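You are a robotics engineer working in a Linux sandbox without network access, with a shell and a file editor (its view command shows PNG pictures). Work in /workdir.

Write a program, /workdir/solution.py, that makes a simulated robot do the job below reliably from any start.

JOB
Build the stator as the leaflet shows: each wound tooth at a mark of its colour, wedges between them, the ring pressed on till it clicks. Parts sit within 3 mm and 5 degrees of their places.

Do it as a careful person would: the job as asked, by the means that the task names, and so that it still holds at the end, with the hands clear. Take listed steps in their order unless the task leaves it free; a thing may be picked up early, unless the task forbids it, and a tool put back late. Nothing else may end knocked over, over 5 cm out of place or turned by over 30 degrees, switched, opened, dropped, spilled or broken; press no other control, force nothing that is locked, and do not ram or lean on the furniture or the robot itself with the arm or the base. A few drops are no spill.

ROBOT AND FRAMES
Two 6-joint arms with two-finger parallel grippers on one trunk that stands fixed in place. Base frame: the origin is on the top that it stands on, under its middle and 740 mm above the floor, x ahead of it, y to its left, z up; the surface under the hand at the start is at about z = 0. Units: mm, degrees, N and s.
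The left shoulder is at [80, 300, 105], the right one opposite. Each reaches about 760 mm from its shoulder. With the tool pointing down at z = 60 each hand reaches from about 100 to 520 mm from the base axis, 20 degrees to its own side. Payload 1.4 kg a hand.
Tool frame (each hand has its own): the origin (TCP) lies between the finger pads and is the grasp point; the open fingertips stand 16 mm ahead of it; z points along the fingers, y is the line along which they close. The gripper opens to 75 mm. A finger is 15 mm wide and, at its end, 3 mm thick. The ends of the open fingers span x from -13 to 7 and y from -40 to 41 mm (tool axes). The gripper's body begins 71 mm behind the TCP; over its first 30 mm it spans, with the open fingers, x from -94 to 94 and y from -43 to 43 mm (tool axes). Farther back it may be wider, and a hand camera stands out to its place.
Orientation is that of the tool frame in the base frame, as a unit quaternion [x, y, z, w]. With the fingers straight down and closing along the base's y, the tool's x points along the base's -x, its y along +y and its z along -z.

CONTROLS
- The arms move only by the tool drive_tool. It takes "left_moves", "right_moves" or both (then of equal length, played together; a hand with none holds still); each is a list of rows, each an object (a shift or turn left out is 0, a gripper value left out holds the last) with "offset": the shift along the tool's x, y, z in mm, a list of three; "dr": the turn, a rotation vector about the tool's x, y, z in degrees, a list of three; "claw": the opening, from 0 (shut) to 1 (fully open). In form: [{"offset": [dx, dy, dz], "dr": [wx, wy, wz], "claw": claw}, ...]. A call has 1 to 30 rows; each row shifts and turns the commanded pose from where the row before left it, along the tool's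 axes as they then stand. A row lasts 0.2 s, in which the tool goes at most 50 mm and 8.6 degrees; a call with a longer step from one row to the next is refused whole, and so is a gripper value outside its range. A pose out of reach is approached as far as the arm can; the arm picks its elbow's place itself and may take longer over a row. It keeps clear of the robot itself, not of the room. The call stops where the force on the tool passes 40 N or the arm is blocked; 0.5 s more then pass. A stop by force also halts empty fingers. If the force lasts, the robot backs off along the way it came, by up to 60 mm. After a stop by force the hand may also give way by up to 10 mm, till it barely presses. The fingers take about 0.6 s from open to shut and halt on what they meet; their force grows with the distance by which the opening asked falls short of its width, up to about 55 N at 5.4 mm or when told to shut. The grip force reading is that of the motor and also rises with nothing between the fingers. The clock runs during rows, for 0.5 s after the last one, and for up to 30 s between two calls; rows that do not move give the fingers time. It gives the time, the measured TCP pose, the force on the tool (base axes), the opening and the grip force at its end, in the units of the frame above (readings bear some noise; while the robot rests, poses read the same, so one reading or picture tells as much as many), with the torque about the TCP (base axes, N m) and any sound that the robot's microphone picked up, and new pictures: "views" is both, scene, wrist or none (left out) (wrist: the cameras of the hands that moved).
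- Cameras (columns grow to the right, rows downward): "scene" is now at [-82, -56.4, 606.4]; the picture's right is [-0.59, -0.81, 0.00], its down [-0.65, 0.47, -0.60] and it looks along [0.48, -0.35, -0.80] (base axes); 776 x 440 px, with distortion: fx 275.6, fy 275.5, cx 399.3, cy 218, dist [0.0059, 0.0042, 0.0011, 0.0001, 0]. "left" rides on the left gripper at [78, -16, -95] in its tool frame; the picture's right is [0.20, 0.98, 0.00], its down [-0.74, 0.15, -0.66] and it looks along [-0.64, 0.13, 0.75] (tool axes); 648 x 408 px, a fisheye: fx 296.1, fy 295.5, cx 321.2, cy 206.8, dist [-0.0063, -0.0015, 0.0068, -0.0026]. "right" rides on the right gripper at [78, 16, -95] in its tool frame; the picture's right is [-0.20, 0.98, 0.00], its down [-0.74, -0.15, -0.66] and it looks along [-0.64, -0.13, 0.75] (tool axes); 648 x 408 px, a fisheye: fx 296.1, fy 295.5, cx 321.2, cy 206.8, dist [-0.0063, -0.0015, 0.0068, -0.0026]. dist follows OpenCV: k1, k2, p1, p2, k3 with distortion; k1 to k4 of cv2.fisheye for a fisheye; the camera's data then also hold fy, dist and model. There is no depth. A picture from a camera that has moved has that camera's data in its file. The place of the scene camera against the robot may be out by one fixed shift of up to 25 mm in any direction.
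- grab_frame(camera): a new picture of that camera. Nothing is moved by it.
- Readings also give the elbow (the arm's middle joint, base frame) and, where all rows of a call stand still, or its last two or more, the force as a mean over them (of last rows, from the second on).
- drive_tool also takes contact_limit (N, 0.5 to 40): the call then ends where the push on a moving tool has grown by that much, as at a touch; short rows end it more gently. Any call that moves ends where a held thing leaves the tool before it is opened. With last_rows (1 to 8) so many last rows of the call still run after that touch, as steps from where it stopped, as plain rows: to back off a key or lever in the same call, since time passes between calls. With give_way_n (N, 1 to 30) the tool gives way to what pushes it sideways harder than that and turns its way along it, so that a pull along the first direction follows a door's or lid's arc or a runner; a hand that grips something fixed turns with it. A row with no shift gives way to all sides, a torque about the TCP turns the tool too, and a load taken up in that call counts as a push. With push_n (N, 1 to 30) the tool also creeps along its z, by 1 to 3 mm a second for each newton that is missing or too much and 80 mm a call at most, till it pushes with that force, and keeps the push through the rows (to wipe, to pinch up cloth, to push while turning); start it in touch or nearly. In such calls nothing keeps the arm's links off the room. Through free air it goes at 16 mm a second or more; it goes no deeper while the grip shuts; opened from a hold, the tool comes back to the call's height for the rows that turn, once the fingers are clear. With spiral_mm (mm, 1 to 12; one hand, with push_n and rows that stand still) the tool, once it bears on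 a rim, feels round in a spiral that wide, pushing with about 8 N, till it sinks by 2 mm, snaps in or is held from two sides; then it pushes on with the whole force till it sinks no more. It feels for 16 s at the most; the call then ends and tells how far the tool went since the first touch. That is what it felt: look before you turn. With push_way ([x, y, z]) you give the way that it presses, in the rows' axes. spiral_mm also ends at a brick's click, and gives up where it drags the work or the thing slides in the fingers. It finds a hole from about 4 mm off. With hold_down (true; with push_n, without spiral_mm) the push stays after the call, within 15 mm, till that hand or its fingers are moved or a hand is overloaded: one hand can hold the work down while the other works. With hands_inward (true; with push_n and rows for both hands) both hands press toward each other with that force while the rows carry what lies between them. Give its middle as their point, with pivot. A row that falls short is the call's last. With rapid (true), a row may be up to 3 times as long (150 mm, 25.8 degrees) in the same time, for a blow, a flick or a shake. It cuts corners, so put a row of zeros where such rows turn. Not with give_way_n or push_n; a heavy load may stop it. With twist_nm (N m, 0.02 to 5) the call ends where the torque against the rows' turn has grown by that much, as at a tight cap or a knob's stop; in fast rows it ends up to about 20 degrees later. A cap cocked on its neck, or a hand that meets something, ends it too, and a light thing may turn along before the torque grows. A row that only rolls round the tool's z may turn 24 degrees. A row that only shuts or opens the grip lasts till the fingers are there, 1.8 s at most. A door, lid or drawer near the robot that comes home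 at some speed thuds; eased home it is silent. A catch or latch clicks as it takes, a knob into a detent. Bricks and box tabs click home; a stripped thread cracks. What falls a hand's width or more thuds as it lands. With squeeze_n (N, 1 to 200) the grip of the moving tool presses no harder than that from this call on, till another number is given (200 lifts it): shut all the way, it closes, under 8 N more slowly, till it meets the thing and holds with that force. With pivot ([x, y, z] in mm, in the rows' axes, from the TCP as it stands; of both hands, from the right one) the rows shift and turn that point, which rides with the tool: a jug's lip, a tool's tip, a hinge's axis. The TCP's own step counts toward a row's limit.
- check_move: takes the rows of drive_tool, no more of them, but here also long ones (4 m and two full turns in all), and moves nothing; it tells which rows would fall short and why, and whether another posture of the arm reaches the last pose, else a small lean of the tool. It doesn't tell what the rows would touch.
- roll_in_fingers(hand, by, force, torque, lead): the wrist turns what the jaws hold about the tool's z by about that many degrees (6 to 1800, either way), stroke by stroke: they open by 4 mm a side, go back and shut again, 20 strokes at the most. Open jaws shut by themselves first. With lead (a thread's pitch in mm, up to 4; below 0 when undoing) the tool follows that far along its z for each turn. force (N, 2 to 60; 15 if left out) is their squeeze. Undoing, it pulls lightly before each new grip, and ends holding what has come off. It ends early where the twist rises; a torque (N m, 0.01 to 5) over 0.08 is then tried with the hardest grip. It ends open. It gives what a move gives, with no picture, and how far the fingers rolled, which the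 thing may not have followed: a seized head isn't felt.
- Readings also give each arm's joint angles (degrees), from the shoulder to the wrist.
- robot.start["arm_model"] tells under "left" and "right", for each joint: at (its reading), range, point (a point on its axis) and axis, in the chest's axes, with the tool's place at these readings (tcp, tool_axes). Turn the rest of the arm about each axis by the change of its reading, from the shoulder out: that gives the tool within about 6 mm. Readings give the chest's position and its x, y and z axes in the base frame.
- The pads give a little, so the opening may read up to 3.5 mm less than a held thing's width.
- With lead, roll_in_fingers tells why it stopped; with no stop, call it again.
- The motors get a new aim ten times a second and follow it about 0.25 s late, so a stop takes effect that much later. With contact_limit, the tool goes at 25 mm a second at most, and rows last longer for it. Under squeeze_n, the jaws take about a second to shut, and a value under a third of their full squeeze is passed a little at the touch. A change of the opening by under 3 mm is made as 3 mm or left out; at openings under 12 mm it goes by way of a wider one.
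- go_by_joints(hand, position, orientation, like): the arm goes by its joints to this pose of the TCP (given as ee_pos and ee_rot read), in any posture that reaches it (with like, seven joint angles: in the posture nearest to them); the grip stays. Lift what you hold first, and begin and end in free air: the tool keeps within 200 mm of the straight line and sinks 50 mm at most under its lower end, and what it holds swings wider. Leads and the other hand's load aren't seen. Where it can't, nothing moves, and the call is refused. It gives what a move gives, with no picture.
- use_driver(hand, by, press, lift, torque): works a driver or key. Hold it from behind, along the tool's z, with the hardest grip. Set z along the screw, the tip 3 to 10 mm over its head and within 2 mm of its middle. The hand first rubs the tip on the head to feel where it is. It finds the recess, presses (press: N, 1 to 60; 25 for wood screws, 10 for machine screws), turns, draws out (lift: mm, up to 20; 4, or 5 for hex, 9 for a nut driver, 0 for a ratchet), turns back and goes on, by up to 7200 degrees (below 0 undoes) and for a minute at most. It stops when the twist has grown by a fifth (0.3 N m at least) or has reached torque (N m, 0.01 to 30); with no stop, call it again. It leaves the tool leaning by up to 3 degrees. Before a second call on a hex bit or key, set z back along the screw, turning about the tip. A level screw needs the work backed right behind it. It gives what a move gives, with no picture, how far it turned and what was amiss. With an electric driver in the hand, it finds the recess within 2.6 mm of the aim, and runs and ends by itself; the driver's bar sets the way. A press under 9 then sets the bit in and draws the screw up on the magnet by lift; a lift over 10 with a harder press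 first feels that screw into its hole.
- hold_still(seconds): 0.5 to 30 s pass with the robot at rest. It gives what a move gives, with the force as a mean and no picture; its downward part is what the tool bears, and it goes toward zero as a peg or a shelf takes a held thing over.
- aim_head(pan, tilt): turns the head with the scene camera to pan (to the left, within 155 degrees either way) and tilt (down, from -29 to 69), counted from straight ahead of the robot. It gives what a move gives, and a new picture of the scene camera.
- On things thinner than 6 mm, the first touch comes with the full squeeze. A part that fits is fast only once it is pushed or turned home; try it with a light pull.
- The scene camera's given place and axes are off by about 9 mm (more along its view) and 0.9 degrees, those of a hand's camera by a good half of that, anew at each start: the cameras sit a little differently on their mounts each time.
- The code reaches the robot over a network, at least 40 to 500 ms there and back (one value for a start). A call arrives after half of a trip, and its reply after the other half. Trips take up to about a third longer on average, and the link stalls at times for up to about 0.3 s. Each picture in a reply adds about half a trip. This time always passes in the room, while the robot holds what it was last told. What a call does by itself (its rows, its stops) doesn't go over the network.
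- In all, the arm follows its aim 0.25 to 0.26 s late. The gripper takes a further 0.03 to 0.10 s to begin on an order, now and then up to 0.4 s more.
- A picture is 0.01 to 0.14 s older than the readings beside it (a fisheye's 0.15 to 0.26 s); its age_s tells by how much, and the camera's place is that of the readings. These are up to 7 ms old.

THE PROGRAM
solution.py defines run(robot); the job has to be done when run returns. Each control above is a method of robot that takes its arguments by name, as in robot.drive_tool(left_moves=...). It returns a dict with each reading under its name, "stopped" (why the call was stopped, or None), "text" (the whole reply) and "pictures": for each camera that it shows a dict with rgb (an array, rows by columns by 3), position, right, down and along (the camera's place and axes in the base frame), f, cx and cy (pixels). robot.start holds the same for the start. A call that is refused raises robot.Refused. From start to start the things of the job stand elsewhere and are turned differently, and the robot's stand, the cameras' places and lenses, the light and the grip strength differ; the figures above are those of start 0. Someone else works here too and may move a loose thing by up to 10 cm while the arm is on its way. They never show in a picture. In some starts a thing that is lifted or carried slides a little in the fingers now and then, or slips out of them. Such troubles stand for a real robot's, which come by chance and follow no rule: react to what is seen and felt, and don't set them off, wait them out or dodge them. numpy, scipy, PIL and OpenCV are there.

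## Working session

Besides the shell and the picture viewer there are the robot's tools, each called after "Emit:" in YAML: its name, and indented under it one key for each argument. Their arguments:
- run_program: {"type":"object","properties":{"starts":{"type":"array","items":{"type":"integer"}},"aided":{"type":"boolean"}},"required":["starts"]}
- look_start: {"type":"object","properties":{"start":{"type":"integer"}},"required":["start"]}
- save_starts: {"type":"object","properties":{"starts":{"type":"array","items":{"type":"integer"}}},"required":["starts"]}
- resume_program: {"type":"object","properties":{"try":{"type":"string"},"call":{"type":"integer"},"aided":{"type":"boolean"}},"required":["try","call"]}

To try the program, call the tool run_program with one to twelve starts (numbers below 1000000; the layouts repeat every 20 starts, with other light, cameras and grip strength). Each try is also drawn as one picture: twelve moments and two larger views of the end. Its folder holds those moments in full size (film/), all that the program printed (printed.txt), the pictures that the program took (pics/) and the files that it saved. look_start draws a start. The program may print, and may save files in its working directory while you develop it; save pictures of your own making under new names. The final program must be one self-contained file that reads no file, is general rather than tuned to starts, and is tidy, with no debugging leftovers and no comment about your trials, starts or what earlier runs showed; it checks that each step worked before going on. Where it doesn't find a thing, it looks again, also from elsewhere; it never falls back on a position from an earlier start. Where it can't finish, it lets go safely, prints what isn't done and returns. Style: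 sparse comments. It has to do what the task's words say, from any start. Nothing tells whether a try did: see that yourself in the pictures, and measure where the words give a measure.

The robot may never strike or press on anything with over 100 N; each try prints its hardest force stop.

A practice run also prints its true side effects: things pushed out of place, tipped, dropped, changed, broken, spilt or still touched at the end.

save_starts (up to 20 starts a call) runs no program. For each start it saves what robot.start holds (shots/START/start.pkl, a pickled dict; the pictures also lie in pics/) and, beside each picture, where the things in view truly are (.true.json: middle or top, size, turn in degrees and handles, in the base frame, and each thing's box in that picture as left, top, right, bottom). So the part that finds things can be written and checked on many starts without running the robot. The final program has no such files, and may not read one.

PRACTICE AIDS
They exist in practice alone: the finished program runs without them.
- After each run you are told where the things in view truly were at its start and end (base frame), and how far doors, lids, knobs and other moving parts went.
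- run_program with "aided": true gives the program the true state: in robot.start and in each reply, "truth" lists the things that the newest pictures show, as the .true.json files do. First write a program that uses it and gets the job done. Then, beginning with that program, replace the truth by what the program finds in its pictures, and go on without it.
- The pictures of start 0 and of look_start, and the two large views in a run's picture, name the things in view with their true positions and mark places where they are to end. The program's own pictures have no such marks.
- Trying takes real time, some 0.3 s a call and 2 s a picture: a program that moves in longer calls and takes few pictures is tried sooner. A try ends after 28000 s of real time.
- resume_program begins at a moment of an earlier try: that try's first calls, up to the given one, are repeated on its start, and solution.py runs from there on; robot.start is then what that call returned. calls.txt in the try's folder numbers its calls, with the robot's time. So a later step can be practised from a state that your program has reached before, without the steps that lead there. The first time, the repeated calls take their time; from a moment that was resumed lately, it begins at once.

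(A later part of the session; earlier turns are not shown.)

Emit:
run_program:
  starts: [1058,1054,1042,1044,1046,1048,1050,1053,1056,1057,1051,1040]
  aided: false

```text
start 1058: the program ran to its end; ended at 2622 s after 2267 calls; force stops 0; side effects: none; picture: runs/071_start1058/film.png
truly, at the start (base frame, mm): red wound tooth middle [391.0, 89.0, 34.0], turned 73.0 degrees; yellow wound tooth middle [126.0, -103.0, 34.0], turned 73.0 degrees; blue wound tooth middle [344.0, 11.0, 34.0], turned 33.0 degrees; red wound tooth middle [162.0, -42.0, 34.0], turned 72.0 degrees; yellow wound tooth middle [130.0, 24.0, 34.0], turned 35.0 degrees; blue wound tooth middle [151.0, 105.0, 34.0], turned 141.0 degrees; red wound tooth middle [235.0, -123.0, 34.0], turned 42.0 degrees; yellow wound tooth middle [209.0, 12.0, 34.0], turned 65.0 degrees; blue wound tooth middle [280.0, -16.0, 34.0], turned 49.0 degrees; cream spacer wedge middle [347.0, -355.0, 45.0], turned -73.0 degrees; cream spacer wedge middle [363.0, -404.0, 45.0], turned -73.0 degrees; cream spacer wedge middle [378.0, -454.0, 45.0], turned -73.0 degrees; cream spacer wedge middle [386.0, -343.0, 45.0], turned -73.0 degrees; cream spacer wedge middle [401.0, -392.0, 45.0], turned -73.0 degrees; cream spacer wedge middle [417.0, -442.0, 45.0], turned -73.0 degrees; cream spacer wedge middle [424.0, -331.0, 45.0], turned -73.0 degrees
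truly, at the end (base frame, mm): red wound tooth middle [393.0, -186.0, 42.0], turned -135.0 degrees; yellow wound tooth middle [430.0, -203.0, 42.0], turned -94.0 degrees; blue wound tooth middle [468.0, -193.0, 42.0], turned -55.0 degrees; red wound tooth middle [420.0, -88.0, 42.0], turned 108.0 degrees; yellow wound tooth middle [488.0, -121.0, 42.0], turned 29.0 degrees; blue wound tooth middle [376.0, -150.0, 42.0], turned -175.0 degrees; red wound tooth middle [492.0, -159.0, 42.0], turned -17.0 degrees; yellow wound tooth middle [387.0, -111.0, 42.0], turned 145.0 degrees; blue wound tooth middle [459.0, -91.0, 42.0], turned 61.0 degrees; cream spacer wedge middle [382.0, -170.0, 47.0], turned -155.0 degrees; cream spacer wedge middle [198.0, -222.0, 4.0], turned -96.0 degrees; cream spacer wedge middle [192.0, -101.0, 39.0], turned -1.0 degrees; cream spacer wedge middle [402.0, -98.0, 47.0], turned 126.0 degrees; cream spacer wedge middle [482.0, -179.0, 47.0], turned -35.0 degrees; cream spacer wedge middle [467.0, -113.0, 48.0], turned 45.0 degrees; cream spacer wedge middle [379.0, -130.0, 47.0], turned 165.0 degrees
Not done: 3 x wedge to set, 1 x ring to set, the ring to press home; the wedge does not go in.

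start 1054: the program ran to its end; ended at 1022 s after 671 calls; force stops 0; side effects: none; picture: runs/071_start1054/film.png
truly, at the start (base frame, mm): red wound tooth middle [397.0, 10.0, 34.0], turned 67.0 degrees; yellow wound tooth middle [53.0, -94.0, 34.0], turned 49.0 degrees; blue wound tooth middle [297.0, 82.0, 34.0], turned 38.0 degrees; red wound tooth middle [222.0, -188.0, 34.0], turned 93.0 degrees; yellow wound tooth middle [186.0, -30.0, 34.0], turned 26.0 degrees; blue wound tooth middle [192.0, 95.0, 34.0], turned 69.0 degrees; red wound tooth middle [312.0, -116.0, 34.0], turned -169.0 degrees; yellow wound tooth middle [243.0, 37.0, 34.0], turned 1.0 degrees; blue wound tooth middle [259.0, -57.0, 34.0], turned 64.0 degrees; cream spacer wedge middle [354.0, -360.0, 45.0], turned -18.0 degrees; cream spacer wedge middle [404.0, -375.0, 45.0], turned -18.0 degrees; cream spacer wedge middle [453.0, -391.0, 45.0], turned -18.0 degrees; cream spacer wedge middle [366.0, -322.0, 45.0], turned -18.0 degrees; cream spacer wedge middle [416.0, -337.0, 45.0], turned -18.0 degrees; cream spacer wedge middle [465.0, -353.0, 45.0], turned -18.0 degrees; cream spacer wedge middle [378.0, -284.0, 45.0], turned -18.0 degrees
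truly, at the end (base frame, mm): red wound tooth middle [419.0, -88.0, 42.0], turned 103.0 degrees; yellow wound tooth middle [387.0, -111.0, 42.0], turned 146.0 degrees; blue wound tooth middle [468.0, -194.0, 42.0], turned -54.0 degrees; red wound tooth middle [491.0, -160.0, 42.0], turned -15.0 degrees; yellow wound tooth middle [488.0, -120.0, 42.0], turned 25.0 degrees; blue wound tooth middle [460.0, -92.0, 42.0], turned 67.0 degrees; red wound tooth middle [393.0, -186.0, 42.0], turned -134.0 degrees; yellow wound tooth middle [430.0, -203.0, 42.0], turned -94.0 degrees; blue wound tooth middle [376.0, -150.0, 42.0], turned -175.0 degrees; cream spacer wedge middle [380.0, -130.0, 47.0], turned 166.0 degrees; cream spacer wedge middle [492.0, -140.0, 47.0], turned 5.0 degrees; cream spacer wedge middle [481.0, -178.0, 47.0], turned -35.0 degrees; cream spacer wedge middle [401.0, -97.0, 47.0], turned 124.0 degrees; cream spacer wedge middle [476.0, -104.0, 47.0], turned 46.0 degrees; cream spacer wedge middle [411.0, -196.0, 47.0], turned -114.0 degrees; cream spacer wedge middle [449.0, -200.0, 47.0], turned -74.0 degrees

start 1042: the program ran to its end; ended at 1018 s after 603 calls; force stops 0; side effects: none; picture: runs/071_start1042/film.png
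truly, at the start (base frame, mm): red wound tooth middle [419.0, 370.0, 34.0], turned -128.0 degrees; yellow wound tooth middle [140.0, 524.0, 34.0], turned 11.0 degrees; blue wound tooth middle [458.0, 461.0, 34.0], turned 26.0 degrees; red wound tooth middle [122.0, 427.0, 34.0], turned -16.0 degrees; yellow wound tooth middle [267.0, 571.0, 34.0], turned 6.0 degrees; blue wound tooth middle [364.0, 638.0, 34.0], turned 7.0 degrees; red wound tooth middle [196.0, 341.0, 34.0], turned 36.0 degrees; yellow wound tooth middle [237.0, 428.0, 34.0], turned -11.0 degrees; blue wound tooth middle [290.0, 344.0, 34.0], turned -34.0 degrees; cream spacer wedge middle [142.0, 100.0, 45.0], turned -87.0 degrees; cream spacer wedge middle [144.0, 48.0, 45.0], turned -87.0 degrees; cream spacer wedge middle [147.0, -4.0, 45.0], turned -87.0 degrees; cream spacer wedge middle [182.0, 102.0, 45.0], turned -87.0 degrees; cream spacer wedge middle [184.0, 50.0, 45.0], turned -87.0 degrees; cream spacer wedge middle [187.0, -2.0, 45.0], turned -87.0 degrees; cream spacer wedge middle [222.0, 104.0, 45.0], turned -87.0 degrees
truly, at the end (base frame, mm): red wound tooth middle [297.0, 240.0, 42.0], turned 180.0 degrees; yellow wound tooth middle [345.0, 298.0, 42.0], turned 99.0 degrees; blue wound tooth middle [310.0, 278.0, 42.0], turned 140.0 degrees; red wound tooth middle [384.0, 189.0, 42.0], turned -61.0 degrees; yellow wound tooth middle [310.0, 203.0, 42.0], turned -140.0 degrees; blue wound tooth middle [410.0, 260.0, 42.0], turned 19.0 degrees; red wound tooth middle [384.0, 291.0, 42.0], turned 59.0 degrees; yellow wound tooth middle [410.0, 219.0, 42.0], turned -20.0 degrees; blue wound tooth middle [345.0, 182.0, 42.0], turned -100.0 degrees; cream spacer wedge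 middle [365.0, 298.0, 47.0], turned 79.0 degrees; cream spacer wedge middle [327.0, 288.0, 47.0], turned 120.0 degrees; cream spacer wedge middle [399.0, 202.0, 47.0], turned -41.0 degrees; cream spacer wedge middle [301.0, 260.0, 47.0], turned 160.0 degrees; cream spacer wedge middle [326.0, 190.0, 47.0], turned -120.0 degrees; cream spacer wedge middle [398.0, 277.0, 47.0], turned 39.0 degrees; cream spacer wedge middle [302.0, 221.0, 47.0], turned -160.0 degrees

start 1044: the program ran to its end; ended at 1221 s after 872 calls; force stops 0; side effects: none; picture: runs/071_start1044/film.png
truly, at the start (base frame, mm): red wound tooth middle [391.0, 170.0, 34.0], turned 7.0 degrees; yellow wound tooth middle [170.0, 321.0, 34.0], turned 15.0 degrees; blue wound tooth middle [395.0, 327.0, 34.0], turned -13.0 degrees; red wound tooth middle [272.0, 309.0, 34.0], turned -9.0 degrees; yellow wound tooth middle [272.0, 420.0, 34.0], turned -20.0 degrees; blue wound tooth middle [459.0, 367.0, 34.0], turned -114.0 degrees; red wound tooth middle [228.0, 215.0, 34.0], turned 174.0 degrees; yellow wound tooth middle [418.0, 231.0, 34.0], turned 9.0 degrees; blue wound tooth middle [317.0, 191.0, 34.0], turned -23.0 degrees; cream spacer wedge middle [185.0, -152.0, 45.0], turned -81.0 degrees; cream spacer wedge middle [193.0, -204.0, 45.0], turned -81.0 degrees; cream spacer wedge middle [201.0, -255.0, 45.0], turned -81.0 degrees; cream spacer wedge middle [224.0, -146.0, 45.0], turned -81.0 degrees; cream spacer wedge middle [232.0, -198.0, 45.0], turned -81.0 degrees; cream spacer wedge middle [240.0, -249.0, 45.0], turned -81.0 degrees; cream spacer wedge middle [264.0, -140.0, 45.0], turned -81.0 degrees
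truly, at the end (base frame, mm): red wound tooth middle [385.0, -11.0, 42.0], turned -61.0 degrees; yellow wound tooth middle [410.0, 19.0, 42.0], turned -20.0 degrees; blue wound tooth middle [310.0, 78.0, 42.0], turned 143.0 degrees; red wound tooth middle [384.0, 91.0, 42.0], turned 60.0 degrees; yellow wound tooth middle [310.0, 2.0, 42.0], turned -141.0 degrees; blue wound tooth middle [345.0, -17.0, 42.0], turned -100.0 degrees; red wound tooth middle [296.0, 41.0, 42.0], turned -177.0 degrees; yellow wound tooth middle [345.0, 98.0, 42.0], turned 101.0 degrees; blue wound tooth middle [410.0, 61.0, 42.0], turned 19.0 degrees; cream spacer wedge middle [413.0, 40.0, 47.0], turned 1.0 degrees; cream spacer wedge middle [302.0, 60.0, 47.0], turned 163.0 degrees; cream spacer wedge middle [300.0, 21.0, 47.0], turned -158.0 degrees; cream spacer wedge middle [365.0, 96.0, 47.0], turned 81.0 degrees; cream spacer wedge middle [326.0, -9.0, 47.0], turned -121.0 degrees; cream spacer wedge middle [400.0, 2.0, 47.0], turned -41.0 degrees; cream spacer wedge middle [399.0, 77.0, 47.0], turned 40.0 degrees

start 1046: the program ran to its end; ended at 1839 s after 1057 calls; force stops 0; side effects: none; picture: runs/071_start1046/film.png
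truly, at the start (base frame, mm): red wound tooth middle [460.0, 77.0, 34.0], turned 168.0 degrees; yellow wound tooth middle [248.0, 325.0, 34.0], turned -16.0 degrees; blue wound tooth middle [432.0, 192.0, 34.0], turned -5.0 degrees; red wound tooth middle [232.0, 241.0, 34.0], turned -46.0 degrees; yellow wound tooth middle [349.0, 305.0, 34.0], turned 17.0 degrees; blue wound tooth middle [437.0, 267.0, 34.0], turned -26.0 degrees; red wound tooth middle [251.0, 84.0, 34.0], turned -28.0 degrees; yellow wound tooth middle [306.0, 240.0, 34.0], turned -153.0 degrees; blue wound tooth middle [393.0, 98.0, 34.0], turned -35.0 degrees; cream spacer wedge middle [151.0, -180.0, 45.0], turned -78.0 degrees; cream spacer wedge middle [162.0, -231.0, 45.0], turned -78.0 degrees; cream spacer wedge middle [173.0, -282.0, 45.0], turned -78.0 degrees; cream spacer wedge middle [191.0, -172.0, 45.0], turned -78.0 degrees; cream spacer wedge middle [201.0, -223.0, 45.0], turned -78.0 degrees; cream spacer wedge middle [212.0, -274.0, 45.0], turned -78.0 degrees; cream spacer wedge middle [230.0, -164.0, 45.0], turned -78.0 degrees
truly, at the end (base frame, mm): red wound tooth middle [385.0, -9.0, 42.0], turned 61.0 degrees; yellow wound tooth middle [309.0, -97.0, 42.0], turned -136.0 degrees; blue wound tooth middle [410.0, -39.0, 42.0], turned 20.0 degrees; red wound tooth middle [296.0, -59.0, 42.0], turned -178.0 degrees; yellow wound tooth middle [345.0, -2.0, 42.0], turned 101.0 degrees; blue wound tooth middle [311.0, -22.0, 42.0], turned 143.0 degrees; red wound tooth middle [385.0, -111.0, 42.0], turned -60.0 degrees; yellow wound tooth middle [410.0, -81.0, 42.0], turned -20.0 degrees; blue wound tooth middle [345.0, -118.0, 42.0], turned -102.0 degrees; cream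 spacer wedge middle [300.0, -79.0, 47.0], turned -158.0 degrees; cream spacer wedge middle [327.0, -9.0, 47.0], turned 121.0 degrees; cream spacer wedge middle [302.0, -40.0, 47.0], turned 162.0 degrees; cream spacer wedge middle [326.0, -111.0, 47.0], turned -120.0 degrees; cream spacer wedge middle [399.0, -97.0, 47.0], turned -40.0 degrees; cream spacer wedge middle [365.0, -4.0, 47.0], turned 81.0 degrees; cream spacer wedge middle [399.0, -23.0, 47.0], turned 40.0 degrees

start 1048: the program ran to its end; ended at 1141 s after 659 calls; force stops 0; side effects: none; picture: runs/071_start1048/film.png
truly, at the start (base frame, mm): red wound tooth middle [305.0, 256.0, 34.0], turned -23.0 degrees; blue wound tooth middle [419.0, 291.0, 34.0], turned 5.0 degrees; red wound tooth middle [266.0, 443.0, 34.0], turned 23.0 degrees; yellow wound tooth middle [348.0, 475.0, 34.0], turned -10.0 degrees; blue wound tooth middle [412.0, 407.0, 34.0], turned 24.0 degrees; red wound tooth middle [177.0, 216.0, 34.0], turned 38.0 degrees; yellow wound tooth middle [268.0, 368.0, 34.0], turned 8.0 degrees; blue wound tooth middle [329.0, 347.0, 34.0], turned -11.0 degrees; cream spacer wedge middle [103.0, 36.0, 45.0], turned -83.0 degrees; cream spacer wedge middle [109.0, -16.0, 45.0], turned -83.0 degrees; cream spacer wedge middle [115.0, -68.0, 45.0], turned -83.0 degrees; cream spacer wedge middle [142.0, 40.0, 45.0], turned -83.0 degrees; cream spacer wedge middle [148.0, -11.0, 45.0], turned -83.0 degrees; cream spacer wedge middle [154.0, -63.0, 45.0], turned -83.0 degrees; cream spacer wedge middle [182.0, 45.0, 45.0], turned -83.0 degrees; cream spacer wedge middle [188.0, -7.0, 45.0], turned -83.0 degrees
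truly, at the end (base frame, mm): red wound tooth middle [297.0, 140.0, 42.0], turned -180.0 degrees; yellow wound tooth middle [345.0, 198.0, 42.0], turned 101.0 degrees; blue wound tooth middle [310.0, 178.0, 42.0], turned 140.0 degrees; red wound tooth middle [384.0, 89.0, 42.0], turned -59.0 degrees; yellow wound tooth middle [310.0, 102.0, 42.0], turned -140.0 degrees; blue wound tooth middle [410.0, 160.0, 42.0], turned 20.0 degrees; red wound tooth middle [384.0, 191.0, 42.0], turned 60.0 degrees; yellow wound tooth middle [410.0, 120.0, 42.0], turned -20.0 degrees; blue wound tooth middle [344.0, 82.0, 42.0], turned -100.0 degrees; cream spacer wedge middle [365.0, 198.0, 47.0], turned 80.0 degrees; cream spacer wedge middle [302.0, 121.0, 47.0], turned -160.0 degrees; cream spacer wedge middle [399.0, 176.0, 47.0], turned 40.0 degrees; cream spacer wedge middle [327.0, 190.0, 47.0], turned 121.0 degrees; cream spacer wedge middle [399.0, 102.0, 47.0], turned -40.0 degrees; cream spacer wedge middle [412.0, 140.0, 47.0], turned -1.0 degrees; cream spacer wedge middle [301.0, 160.0, 47.0], turned 160.0 degrees

start 1050: the program ran to its end; ended at 1046 s after 661 calls; force stops 0; side effects: none; picture: runs/071_start1050/film.png
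truly, at the start (base frame, mm): red wound tooth middle [436.0, 280.0, 34.0], turned -4.0 degrees; yellow wound tooth middle [153.0, 446.0, 34.0], turned 22.0 degrees; blue wound tooth middle [462.0, 358.0, 34.0], turned 35.0 degrees; red wound tooth middle [161.0, 310.0, 34.0], turned -105.0 degrees; yellow wound tooth middle [320.0, 512.0, 34.0], turned -49.0 degrees; blue wound tooth middle [464.0, 510.0, 34.0], turned -13.0 degrees; red wound tooth middle [293.0, 254.0, 34.0], turned -4.0 degrees; yellow wound tooth middle [277.0, 436.0, 34.0], turned -29.0 degrees; blue wound tooth middle [378.0, 379.0, 34.0], turned 115.0 degrees; cream spacer wedge middle [104.0, 14.0, 45.0], turned -86.0 degrees; cream spacer wedge middle [107.0, -38.0, 45.0], turned -86.0 degrees; cream spacer wedge middle [111.0, -90.0, 45.0], turned -86.0 degrees; cream spacer wedge middle [144.0, 17.0, 45.0], turned -86.0 degrees; cream spacer wedge middle [147.0, -35.0, 45.0], turned -86.0 degrees; cream spacer wedge middle [151.0, -87.0, 45.0], turned -86.0 degrees; cream spacer wedge middle [183.0, 20.0, 45.0], turned -86.0 degrees
truly, at the end (base frame, mm): red wound tooth middle [384.0, 190.0, 42.0], turned 60.0 degrees; yellow wound tooth middle [410.0, 120.0, 42.0], turned -21.0 degrees; blue wound tooth middle [344.0, 82.0, 42.0], turned -100.0 degrees; red wound tooth middle [297.0, 140.0, 42.0], turned -180.0 degrees; yellow wound tooth middle [310.0, 102.0, 42.0], turned -140.0 degrees; blue wound tooth middle [310.0, 178.0, 42.0], turned 141.0 degrees; red wound tooth middle [384.0, 89.0, 42.0], turned -60.0 degrees; yellow wound tooth middle [345.0, 198.0, 42.0], turned 100.0 degrees; blue wound tooth middle [410.0, 161.0, 42.0], turned 20.0 degrees; cream spacer wedge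 middle [365.0, 197.0, 47.0], turned 80.0 degrees; cream spacer wedge middle [301.0, 160.0, 47.0], turned 161.0 degrees; cream spacer wedge middle [399.0, 178.0, 47.0], turned 40.0 degrees; cream spacer wedge middle [326.0, 191.0, 47.0], turned 121.0 degrees; cream spacer wedge middle [398.0, 104.0, 47.0], turned -42.0 degrees; cream spacer wedge middle [365.0, 83.0, 47.0], turned -80.0 degrees; cream spacer wedge middle [302.0, 121.0, 47.0], turned -160.0 degrees

start 1053: the program ran to its end; ended at 1597 s after 947 calls; force stops 0; side effects: none; picture: runs/071_start1053/film.png
truly, at the start (base frame, mm): red wound tooth middle [422.0, 185.0, 34.0], turned 1.0 degrees; yellow wound tooth middle [171.0, 310.0, 34.0], turned -21.0 degrees; blue wound tooth middle [421.0, 299.0, 34.0], turned -5.0 degrees; red wound tooth middle [246.0, 335.0, 34.0], turned 6.0 degrees; yellow wound tooth middle [341.0, 367.0, 34.0], turned -3.0 degrees; blue wound tooth middle [430.0, 401.0, 34.0], turned -5.0 degrees; red wound tooth middle [265.0, 241.0, 34.0], turned 145.0 degrees; yellow wound tooth middle [196.0, 218.0, 34.0], turned -16.0 degrees; blue wound tooth middle [365.0, 197.0, 34.0], turned 91.0 degrees; cream spacer wedge middle [187.0, -12.0, 45.0], turned -129.0 degrees; cream spacer wedge middle [154.0, -52.0, 45.0], turned -129.0 degrees; cream spacer wedge middle [121.0, -92.0, 45.0], turned -129.0 degrees; cream spacer wedge middle [218.0, -37.0, 45.0], turned -129.0 degrees; cream spacer wedge middle [185.0, -77.0, 45.0], turned -129.0 degrees; cream spacer wedge middle [152.0, -118.0, 45.0], turned -129.0 degrees; cream spacer wedge middle [249.0, -62.0, 45.0], turned -129.0 degrees
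truly, at the end (base frame, mm): red wound tooth middle [384.0, 91.0, 42.0], turned 58.0 degrees; yellow wound tooth middle [410.0, 20.0, 42.0], turned -20.0 degrees; blue wound tooth middle [310.0, 78.0, 42.0], turned 141.0 degrees; red wound tooth middle [296.0, 40.0, 42.0], turned -178.0 degrees; yellow wound tooth middle [310.0, 2.0, 42.0], turned -141.0 degrees; blue wound tooth middle [345.0, -18.0, 42.0], turned -100.0 degrees; red wound tooth middle [384.0, -11.0, 42.0], turned -60.0 degrees; yellow wound tooth middle [345.0, 98.0, 42.0], turned 100.0 degrees; blue wound tooth middle [410.0, 61.0, 42.0], turned 20.0 degrees; cream spacer wedge middle [414.0, 41.0, 47.0], turned 0.0 degrees; cream spacer wedge middle [301.0, 59.0, 47.0], turned 162.0 degrees; cream spacer wedge middle [327.0, 89.0, 47.0], turned 120.0 degrees; cream spacer wedge middle [398.0, 4.0, 47.0], turned -39.0 degrees; cream spacer wedge middle [365.0, -17.0, 47.0], turned -80.0 degrees; cream spacer wedge middle [302.0, 21.0, 47.0], turned -158.0 degrees; cream spacer wedge middle [399.0, 78.0, 47.0], turned 39.0 degrees

start 1056: the program ran to its end; ended at 1268 s after 927 calls; force stops 0; side effects: none; picture: runs/071_start1056/film.png
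truly, at the start (base frame, mm): red wound tooth middle [284.0, 59.0, 34.0], turned 25.0 degrees; yellow wound tooth middle [160.0, 271.0, 34.0], turned -31.0 degrees; blue wound tooth middle [494.0, 158.0, 34.0], turned 5.0 degrees; red wound tooth middle [155.0, 114.0, 34.0], turned 37.0 degrees; yellow wound tooth middle [294.0, 274.0, 34.0], turned -7.0 degrees; blue wound tooth middle [476.0, 298.0, 34.0], turned -14.0 degrees; red wound tooth middle [265.0, 177.0, 34.0], turned -175.0 degrees; yellow wound tooth middle [462.0, 225.0, 34.0], turned -15.0 degrees; blue wound tooth middle [385.0, 138.0, 34.0], turned 12.0 degrees; cream spacer wedge middle [160.0, -189.0, 45.0], turned -61.0 degrees; cream spacer wedge middle [186.0, -234.0, 45.0], turned -61.0 degrees; cream spacer wedge middle [211.0, -280.0, 45.0], turned -61.0 degrees; cream spacer wedge middle [195.0, -169.0, 45.0], turned -61.0 degrees; cream spacer wedge middle [221.0, -215.0, 45.0], turned -61.0 degrees; cream spacer wedge middle [246.0, -260.0, 45.0], turned -61.0 degrees; cream spacer wedge middle [230.0, -150.0, 45.0], turned -61.0 degrees
truly, at the end (base frame, mm): red wound tooth middle [384.0, -111.0, 42.0], turned -58.0 degrees; yellow wound tooth middle [410.0, -81.0, 42.0], turned -19.0 degrees; blue wound tooth middle [410.0, -40.0, 42.0], turned 20.0 degrees; red wound tooth middle [385.0, -9.0, 42.0], turned 61.0 degrees; yellow wound tooth middle [345.0, -3.0, 42.0], turned 100.0 degrees; blue wound tooth middle [344.0, -118.0, 42.0], turned -100.0 degrees; red wound tooth middle [297.0, -60.0, 42.0], turned 180.0 degrees; yellow wound tooth middle [310.0, -97.0, 42.0], turned -139.0 degrees; blue wound tooth middle [310.0, -22.0, 42.0], turned 141.0 degrees; cream spacer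 wedge middle [303.0, -41.0, 47.0], turned 161.0 degrees; cream spacer wedge middle [399.0, -98.0, 47.0], turned -38.0 degrees; cream spacer wedge middle [327.0, -11.0, 47.0], turned 120.0 degrees; cream spacer wedge middle [327.0, -109.0, 47.0], turned -120.0 degrees; cream spacer wedge middle [399.0, -23.0, 47.0], turned 41.0 degrees; cream spacer wedge middle [413.0, -60.0, 47.0], turned 0.0 degrees; cream spacer wedge middle [365.0, -3.0, 47.0], turned 81.0 degrees

start 1057: the program ran to its end; ended at 1232 s after 768 calls; force stops 0; side effects: none; picture: runs/071_start1057/film.png
truly, at the start (base frame, mm): red wound tooth middle [431.0, 224.0, 34.0], turned 3.0 degrees; blue wound tooth middle [431.0, 299.0, 34.0], turned 80.0 degrees; red wound tooth middle [193.0, 282.0, 34.0], turned -33.0 degrees; yellow wound tooth middle [260.0, 360.0, 34.0], turned -3.0 degrees; blue wound tooth middle [429.0, 408.0, 34.0], turned 7.0 degrees; red wound tooth middle [214.0, 152.0, 34.0], turned -75.0 degrees; yellow wound tooth middle [267.0, 285.0, 34.0], turned -24.0 degrees; blue wound tooth middle [342.0, 192.0, 34.0], turned -27.0 degrees; cream spacer wedge middle [94.0, -71.0, 45.0], turned -64.0 degrees; cream spacer wedge middle [117.0, -118.0, 45.0], turned -64.0 degrees; cream spacer wedge middle [140.0, -164.0, 45.0], turned -64.0 degrees; cream spacer wedge middle [129.0, -53.0, 45.0], turned -64.0 degrees; cream spacer wedge middle [153.0, -100.0, 45.0], turned -64.0 degrees; cream spacer wedge middle [176.0, -146.0, 45.0], turned -64.0 degrees; cream spacer wedge middle [165.0, -35.0, 45.0], turned -64.0 degrees; cream spacer wedge middle [188.0, -82.0, 45.0], turned -64.0 degrees
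truly, at the end (base frame, mm): red wound tooth middle [384.0, -11.0, 42.0], turned -59.0 degrees; yellow wound tooth middle [410.0, 21.0, 42.0], turned -24.0 degrees; blue wound tooth middle [410.0, 61.0, 42.0], turned 19.0 degrees; red wound tooth middle [384.0, 91.0, 42.0], turned 60.0 degrees; yellow wound tooth middle [311.0, 3.0, 42.0], turned -140.0 degrees; blue wound tooth middle [310.0, 77.0, 42.0], turned 139.0 degrees; red wound tooth middle [296.0, 40.0, 42.0], turned 180.0 degrees; yellow wound tooth middle [345.0, 98.0, 42.0], turned 101.0 degrees; blue wound tooth middle [345.0, -17.0, 42.0], turned -99.0 degrees; cream spacer wedge middle [326.0, 90.0, 47.0], turned 119.0 degrees; cream spacer wedge middle [365.0, 96.0, 47.0], turned 80.0 degrees; cream spacer wedge middle [365.0, -15.0, 47.0], turned -78.0 degrees; cream spacer wedge middle [301.0, 60.0, 47.0], turned 160.0 degrees; cream spacer wedge middle [399.0, 78.0, 47.0], turned 40.0 degrees; cream spacer wedge middle [400.0, 2.0, 47.0], turned -40.0 degrees; cream spacer wedge middle [326.0, -9.0, 47.0], turned -120.0 degrees

start 1051: the program ran to its end; ended at 1159 s after 1004 calls; force stops 0; side effects: none; picture: runs/071_start1051/film.png
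truly, at the start (base frame, mm): red wound tooth middle [323.0, 163.0, 34.0], turned -33.0 degrees; yellow wound tooth middle [225.0, 395.0, 34.0], turned 19.0 degrees; blue wound tooth middle [419.0, 315.0, 34.0], turned 4.0 degrees; red wound tooth middle [164.0, 283.0, 34.0], turned 5.0 degrees; yellow wound tooth middle [281.0, 328.0, 34.0], turned -13.0 degrees; blue wound tooth middle [402.0, 433.0, 34.0], turned -11.0 degrees; red wound tooth middle [222.0, 205.0, 34.0], turned 26.0 degrees; yellow wound tooth middle [409.0, 250.0, 34.0], turned -140.0 degrees; blue wound tooth middle [403.0, 156.0, 34.0], turned 13.0 degrees; cream spacer wedge middle [146.0, -76.0, 45.0], turned -54.0 degrees; cream spacer wedge middle [176.0, -118.0, 45.0], turned -54.0 degrees; cream spacer wedge middle [207.0, -160.0, 45.0], turned -54.0 degrees; cream spacer wedge middle [178.0, -53.0, 45.0], turned -54.0 degrees; cream spacer wedge middle [208.0, -95.0, 45.0], turned -54.0 degrees; cream spacer wedge middle [239.0, -137.0, 45.0], turned -54.0 degrees; cream spacer wedge middle [210.0, -29.0, 45.0], turned -54.0 degrees
truly, at the end (base frame, mm): red wound tooth middle [297.0, 40.0, 42.0], turned 179.0 degrees; yellow wound tooth middle [410.0, 20.0, 42.0], turned -21.0 degrees; blue wound tooth middle [345.0, -18.0, 42.0], turned -101.0 degrees; red wound tooth middle [384.0, 91.0, 42.0], turned 58.0 degrees; yellow wound tooth middle [345.0, 97.0, 42.0], turned 99.0 degrees; blue wound tooth middle [310.0, 78.0, 42.0], turned 140.0 degrees; red wound tooth middle [385.0, -11.0, 42.0], turned -61.0 degrees; yellow wound tooth middle [310.0, 2.0, 42.0], turned -140.0 degrees; blue wound tooth middle [410.0, 61.0, 42.0], turned 19.0 degrees; cream spacer wedge middle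 [326.0, 90.0, 47.0], turned 120.0 degrees; cream spacer wedge middle [301.0, 20.0, 47.0], turned -160.0 degrees; cream spacer wedge middle [326.0, -9.0, 47.0], turned -120.0 degrees; cream spacer wedge middle [302.0, 60.0, 47.0], turned 160.0 degrees; cream spacer wedge middle [398.0, 77.0, 47.0], turned 39.0 degrees; cream spacer wedge middle [366.0, -17.0, 47.0], turned -80.0 degrees; cream spacer wedge middle [365.0, 98.0, 47.0], turned 79.0 degrees

start 1040: the program ran to its end; ended at 983 s after 605 calls; force stops 0; side effects: none; picture: runs/071_start1040/film.png
truly, at the start (base frame, mm): red wound tooth middle [407.0, -120.0, 34.0], turned 8.0 degrees; yellow wound tooth middle [345.0, 137.0, 34.0], turned 0.0 degrees; blue wound tooth middle [396.0, -17.0, 34.0], turned 3.0 degrees; red wound tooth middle [147.0, -78.0, 34.0], turned -19.0 degrees; yellow wound tooth middle [262.0, 113.0, 34.0], turned 30.0 degrees; blue wound tooth middle [353.0, 74.0, 34.0], turned 29.0 degrees; red wound tooth middle [174.0, -144.0, 34.0], turned -12.0 degrees; yellow wound tooth middle [217.0, 1.0, 34.0], turned 4.0 degrees; blue wound tooth middle [219.0, -54.0, 34.0], turned -2.0 degrees; cream spacer wedge middle [153.0, -437.0, 45.0], turned -123.0 degrees; cream spacer wedge middle [125.0, -481.0, 45.0], turned -123.0 degrees; cream spacer wedge middle [215.0, -415.0, 45.0], turned -123.0 degrees; cream spacer wedge middle [187.0, -458.0, 45.0], turned -123.0 degrees; cream spacer wedge middle [159.0, -502.0, 45.0], turned -123.0 degrees; cream spacer wedge middle [249.0, -436.0, 45.0], turned -123.0 degrees; cream spacer wedge middle [221.0, -480.0, 45.0], turned -123.0 degrees
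truly, at the end (base frame, mm): red wound tooth middle [384.0, -209.0, 42.0], turned 60.0 degrees; yellow wound tooth middle [345.0, -202.0, 42.0], turned 100.0 degrees; blue wound tooth middle [410.0, -240.0, 42.0], turned 20.0 degrees; red wound tooth middle [297.0, -260.0, 42.0], turned 180.0 degrees; yellow wound tooth middle [310.0, -297.0, 42.0], turned -140.0 degrees; blue wound tooth middle [311.0, -222.0, 42.0], turned 141.0 degrees; red wound tooth middle [384.0, -311.0, 42.0], turned -60.0 degrees; yellow wound tooth middle [410.0, -280.0, 42.0], turned -21.0 degrees; blue wound tooth middle [345.0, -317.0, 42.0], turned -100.0 degrees; cream spacer wedge middle [365.0, -202.0, 47.0], turned 80.0 degrees; cream spacer wedge middle [327.0, -209.0, 47.0], turned 120.0 degrees; cream spacer wedge middle [414.0, -260.0, 47.0], turned 2.0 degrees; cream spacer wedge middle [302.0, -279.0, 47.0], turned -160.0 degrees; cream spacer wedge middle [365.0, -316.0, 47.0], turned -80.0 degrees; cream spacer wedge middle [399.0, -298.0, 47.0], turned -39.0 degrees; cream spacer wedge middle [327.0, -309.0, 47.0], turned -120.0 degrees
```

```bash
cd /workdir; cmp solution.py /tmp/solution_071.py && echo same; wc -l solution.py; ls runs | grep 071; grep -c hold_still runs/071_start*/calls.txt; for d in runs/071_start*; do echo $d; tail -n 3 $d/printed.txt; done
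```

```text
same
2131 solution.py
071_start1040
071_start1042
071_start1044
071_start1046
071_start1048
071_start1050
071_start1051
071_start1053
071_start1054
071_start1056
071_start1057
071_start1058
runs/071_start1040/calls.txt:0
runs/071_start1042/calls.txt:0
runs/071_start1044/calls.txt:0
runs/071_start1046/calls.txt:2
runs/071_start1048/calls.txt:0
runs/071_start1050/calls.txt:1
runs/071_start1051/calls.txt:0
runs/071_start1053/calls.txt:0
runs/071_start1054/calls.txt:0
runs/071_start1056/calls.txt:0
runs/071_start1057/calls.txt:0
runs/071_start1058/calls.txt:2
runs/071_start1040
runs/071_start1042
runs/071_start1044
runs/071_start1046
runs/071_start1048
runs/071_start1050
runs/071_start1051
runs/071_start1053
runs/071_start1054
runs/071_start1056
runs/071_start1057
runs/071_start1058
Not done: 3 x wedge to set, 1 x ring to set, the ring to press home; the wedge does not go in.
```

```bash
cd /workdir; ls runs/071_start1058 runs/071_start1058/pics | head -30; ls runs/071_start1058/pics | wc -l; for d in runs/071_start*; do ls $d/pics/*.png | tail -n 2; done; cat dev/mo.py; cat dev/lv.sh; wc -l src/*
```

```text
runs/071_start1058:
calls.txt
film
film.png
pics
printed.txt
solution.py

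runs/071_start1058/pics:
000_left.json
000_left.png
000_right.json
000_right.png
000_scene.json
000_scene.png
002_left.json
002_left.png
004_left.json
004_left.png
006_left.json
006_left.png
010_right.json
010_right.png
012_right.json
012_right.png
014_right.json
014_right.png
017_scene.json
017_scene.png
019_right.json
790
runs/071_start1040/pics/655_right.png
runs/071_start1040/pics/657_right.png
runs/071_start1042/pics/652_left.png
runs/071_start1042/pics/654_left.png
runs/071_start1044/pics/926_left.png
runs/071_start1044/pics/928_left.png
runs/071_start1046/pics/991_left.png
runs/071_start1046/pics/995_right.png
runs/071_start1048/pics/711_left.png
runs/071_start1048/pics/713_left.png
runs/071_start1050/pics/711_left.png
runs/071_start1050/pics/713_left.png
runs/071_start1051/pics/989_right.png
runs/071_start1051/pics/991_right.png
runs/071_start1053/pics/995_left.png
runs/071_start1053/pics/997_left.png
runs/071_start1054/pics/722_right.png
runs/071_start1054/pics/724_right.png
runs/071_start1056/pics/981_right.png
runs/071_start1056/pics/983_right.png
runs/071_start1057/pics/825_left.png
runs/071_start1057/pics/827_left.png
runs/071_start1058/pics/963_right.png
runs/071_start1058/pics/979_right.png
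import sys,cv2,numpy as np,glob
# mo.py OUT cols file[:x,y,w,h]...
out,cols=sys.argv[1],int(sys.argv[2]);L=[]
for a in sys.argv[3:]:
    f,_,c=a.partition(':');f=sorted(glob.glob(f))[0];im=cv2.imread(f)
    if c: x,y,w,h=map(int,c.split(','));im=im[y:y+h,x:x+w]
    W=1300//cols;im=cv2.resize(im,(W,int(im.shape[0]*W/im.shape[1])),interpolation=cv2.INTER_AREA);cv2.putText(im,f.split('/')[-1][:14],(4,14),0,.5,(255,255,255),1);L.append(im)
h=max(i.shape[0] for i in L);L=[np.pad(i,((0,h-i.shape[0]),(0,0),(0,0))) for i in L];L+=[L[0]*0]*(-len(L)%cols)
cv2.imwrite(out,np.vstack([np.hstack(L[k:k+cols]) for k in range(0,len(L),cols)]))
#!/bin/bash
# lv.sh DIR FROM TO : log lines by call number
awk -v a=$2 -v b=$3 '{n=$1; sub("#","",n); if (n+0>=a && n+0<=b || $1!~/^#/) print}' /workdir/runs/$1/log.txt | grep -avE "${4:-s (check|ways|settled)}" | sed -E 's/confirm .* at/confirm/; s/^(#[0-9]+ s[0-9]+) [0-9]+s/\1/; s/ state .*//' | cut -c1-${5:-150}
   122 src/a_geom.py
   203 src/b_shapes.py
   171 src/c_vision.py
   366 src/d_arm.py
   229 src/e_find.py
   155 src/f_plan.py
   919 src/g_job.py
  2165 total
```

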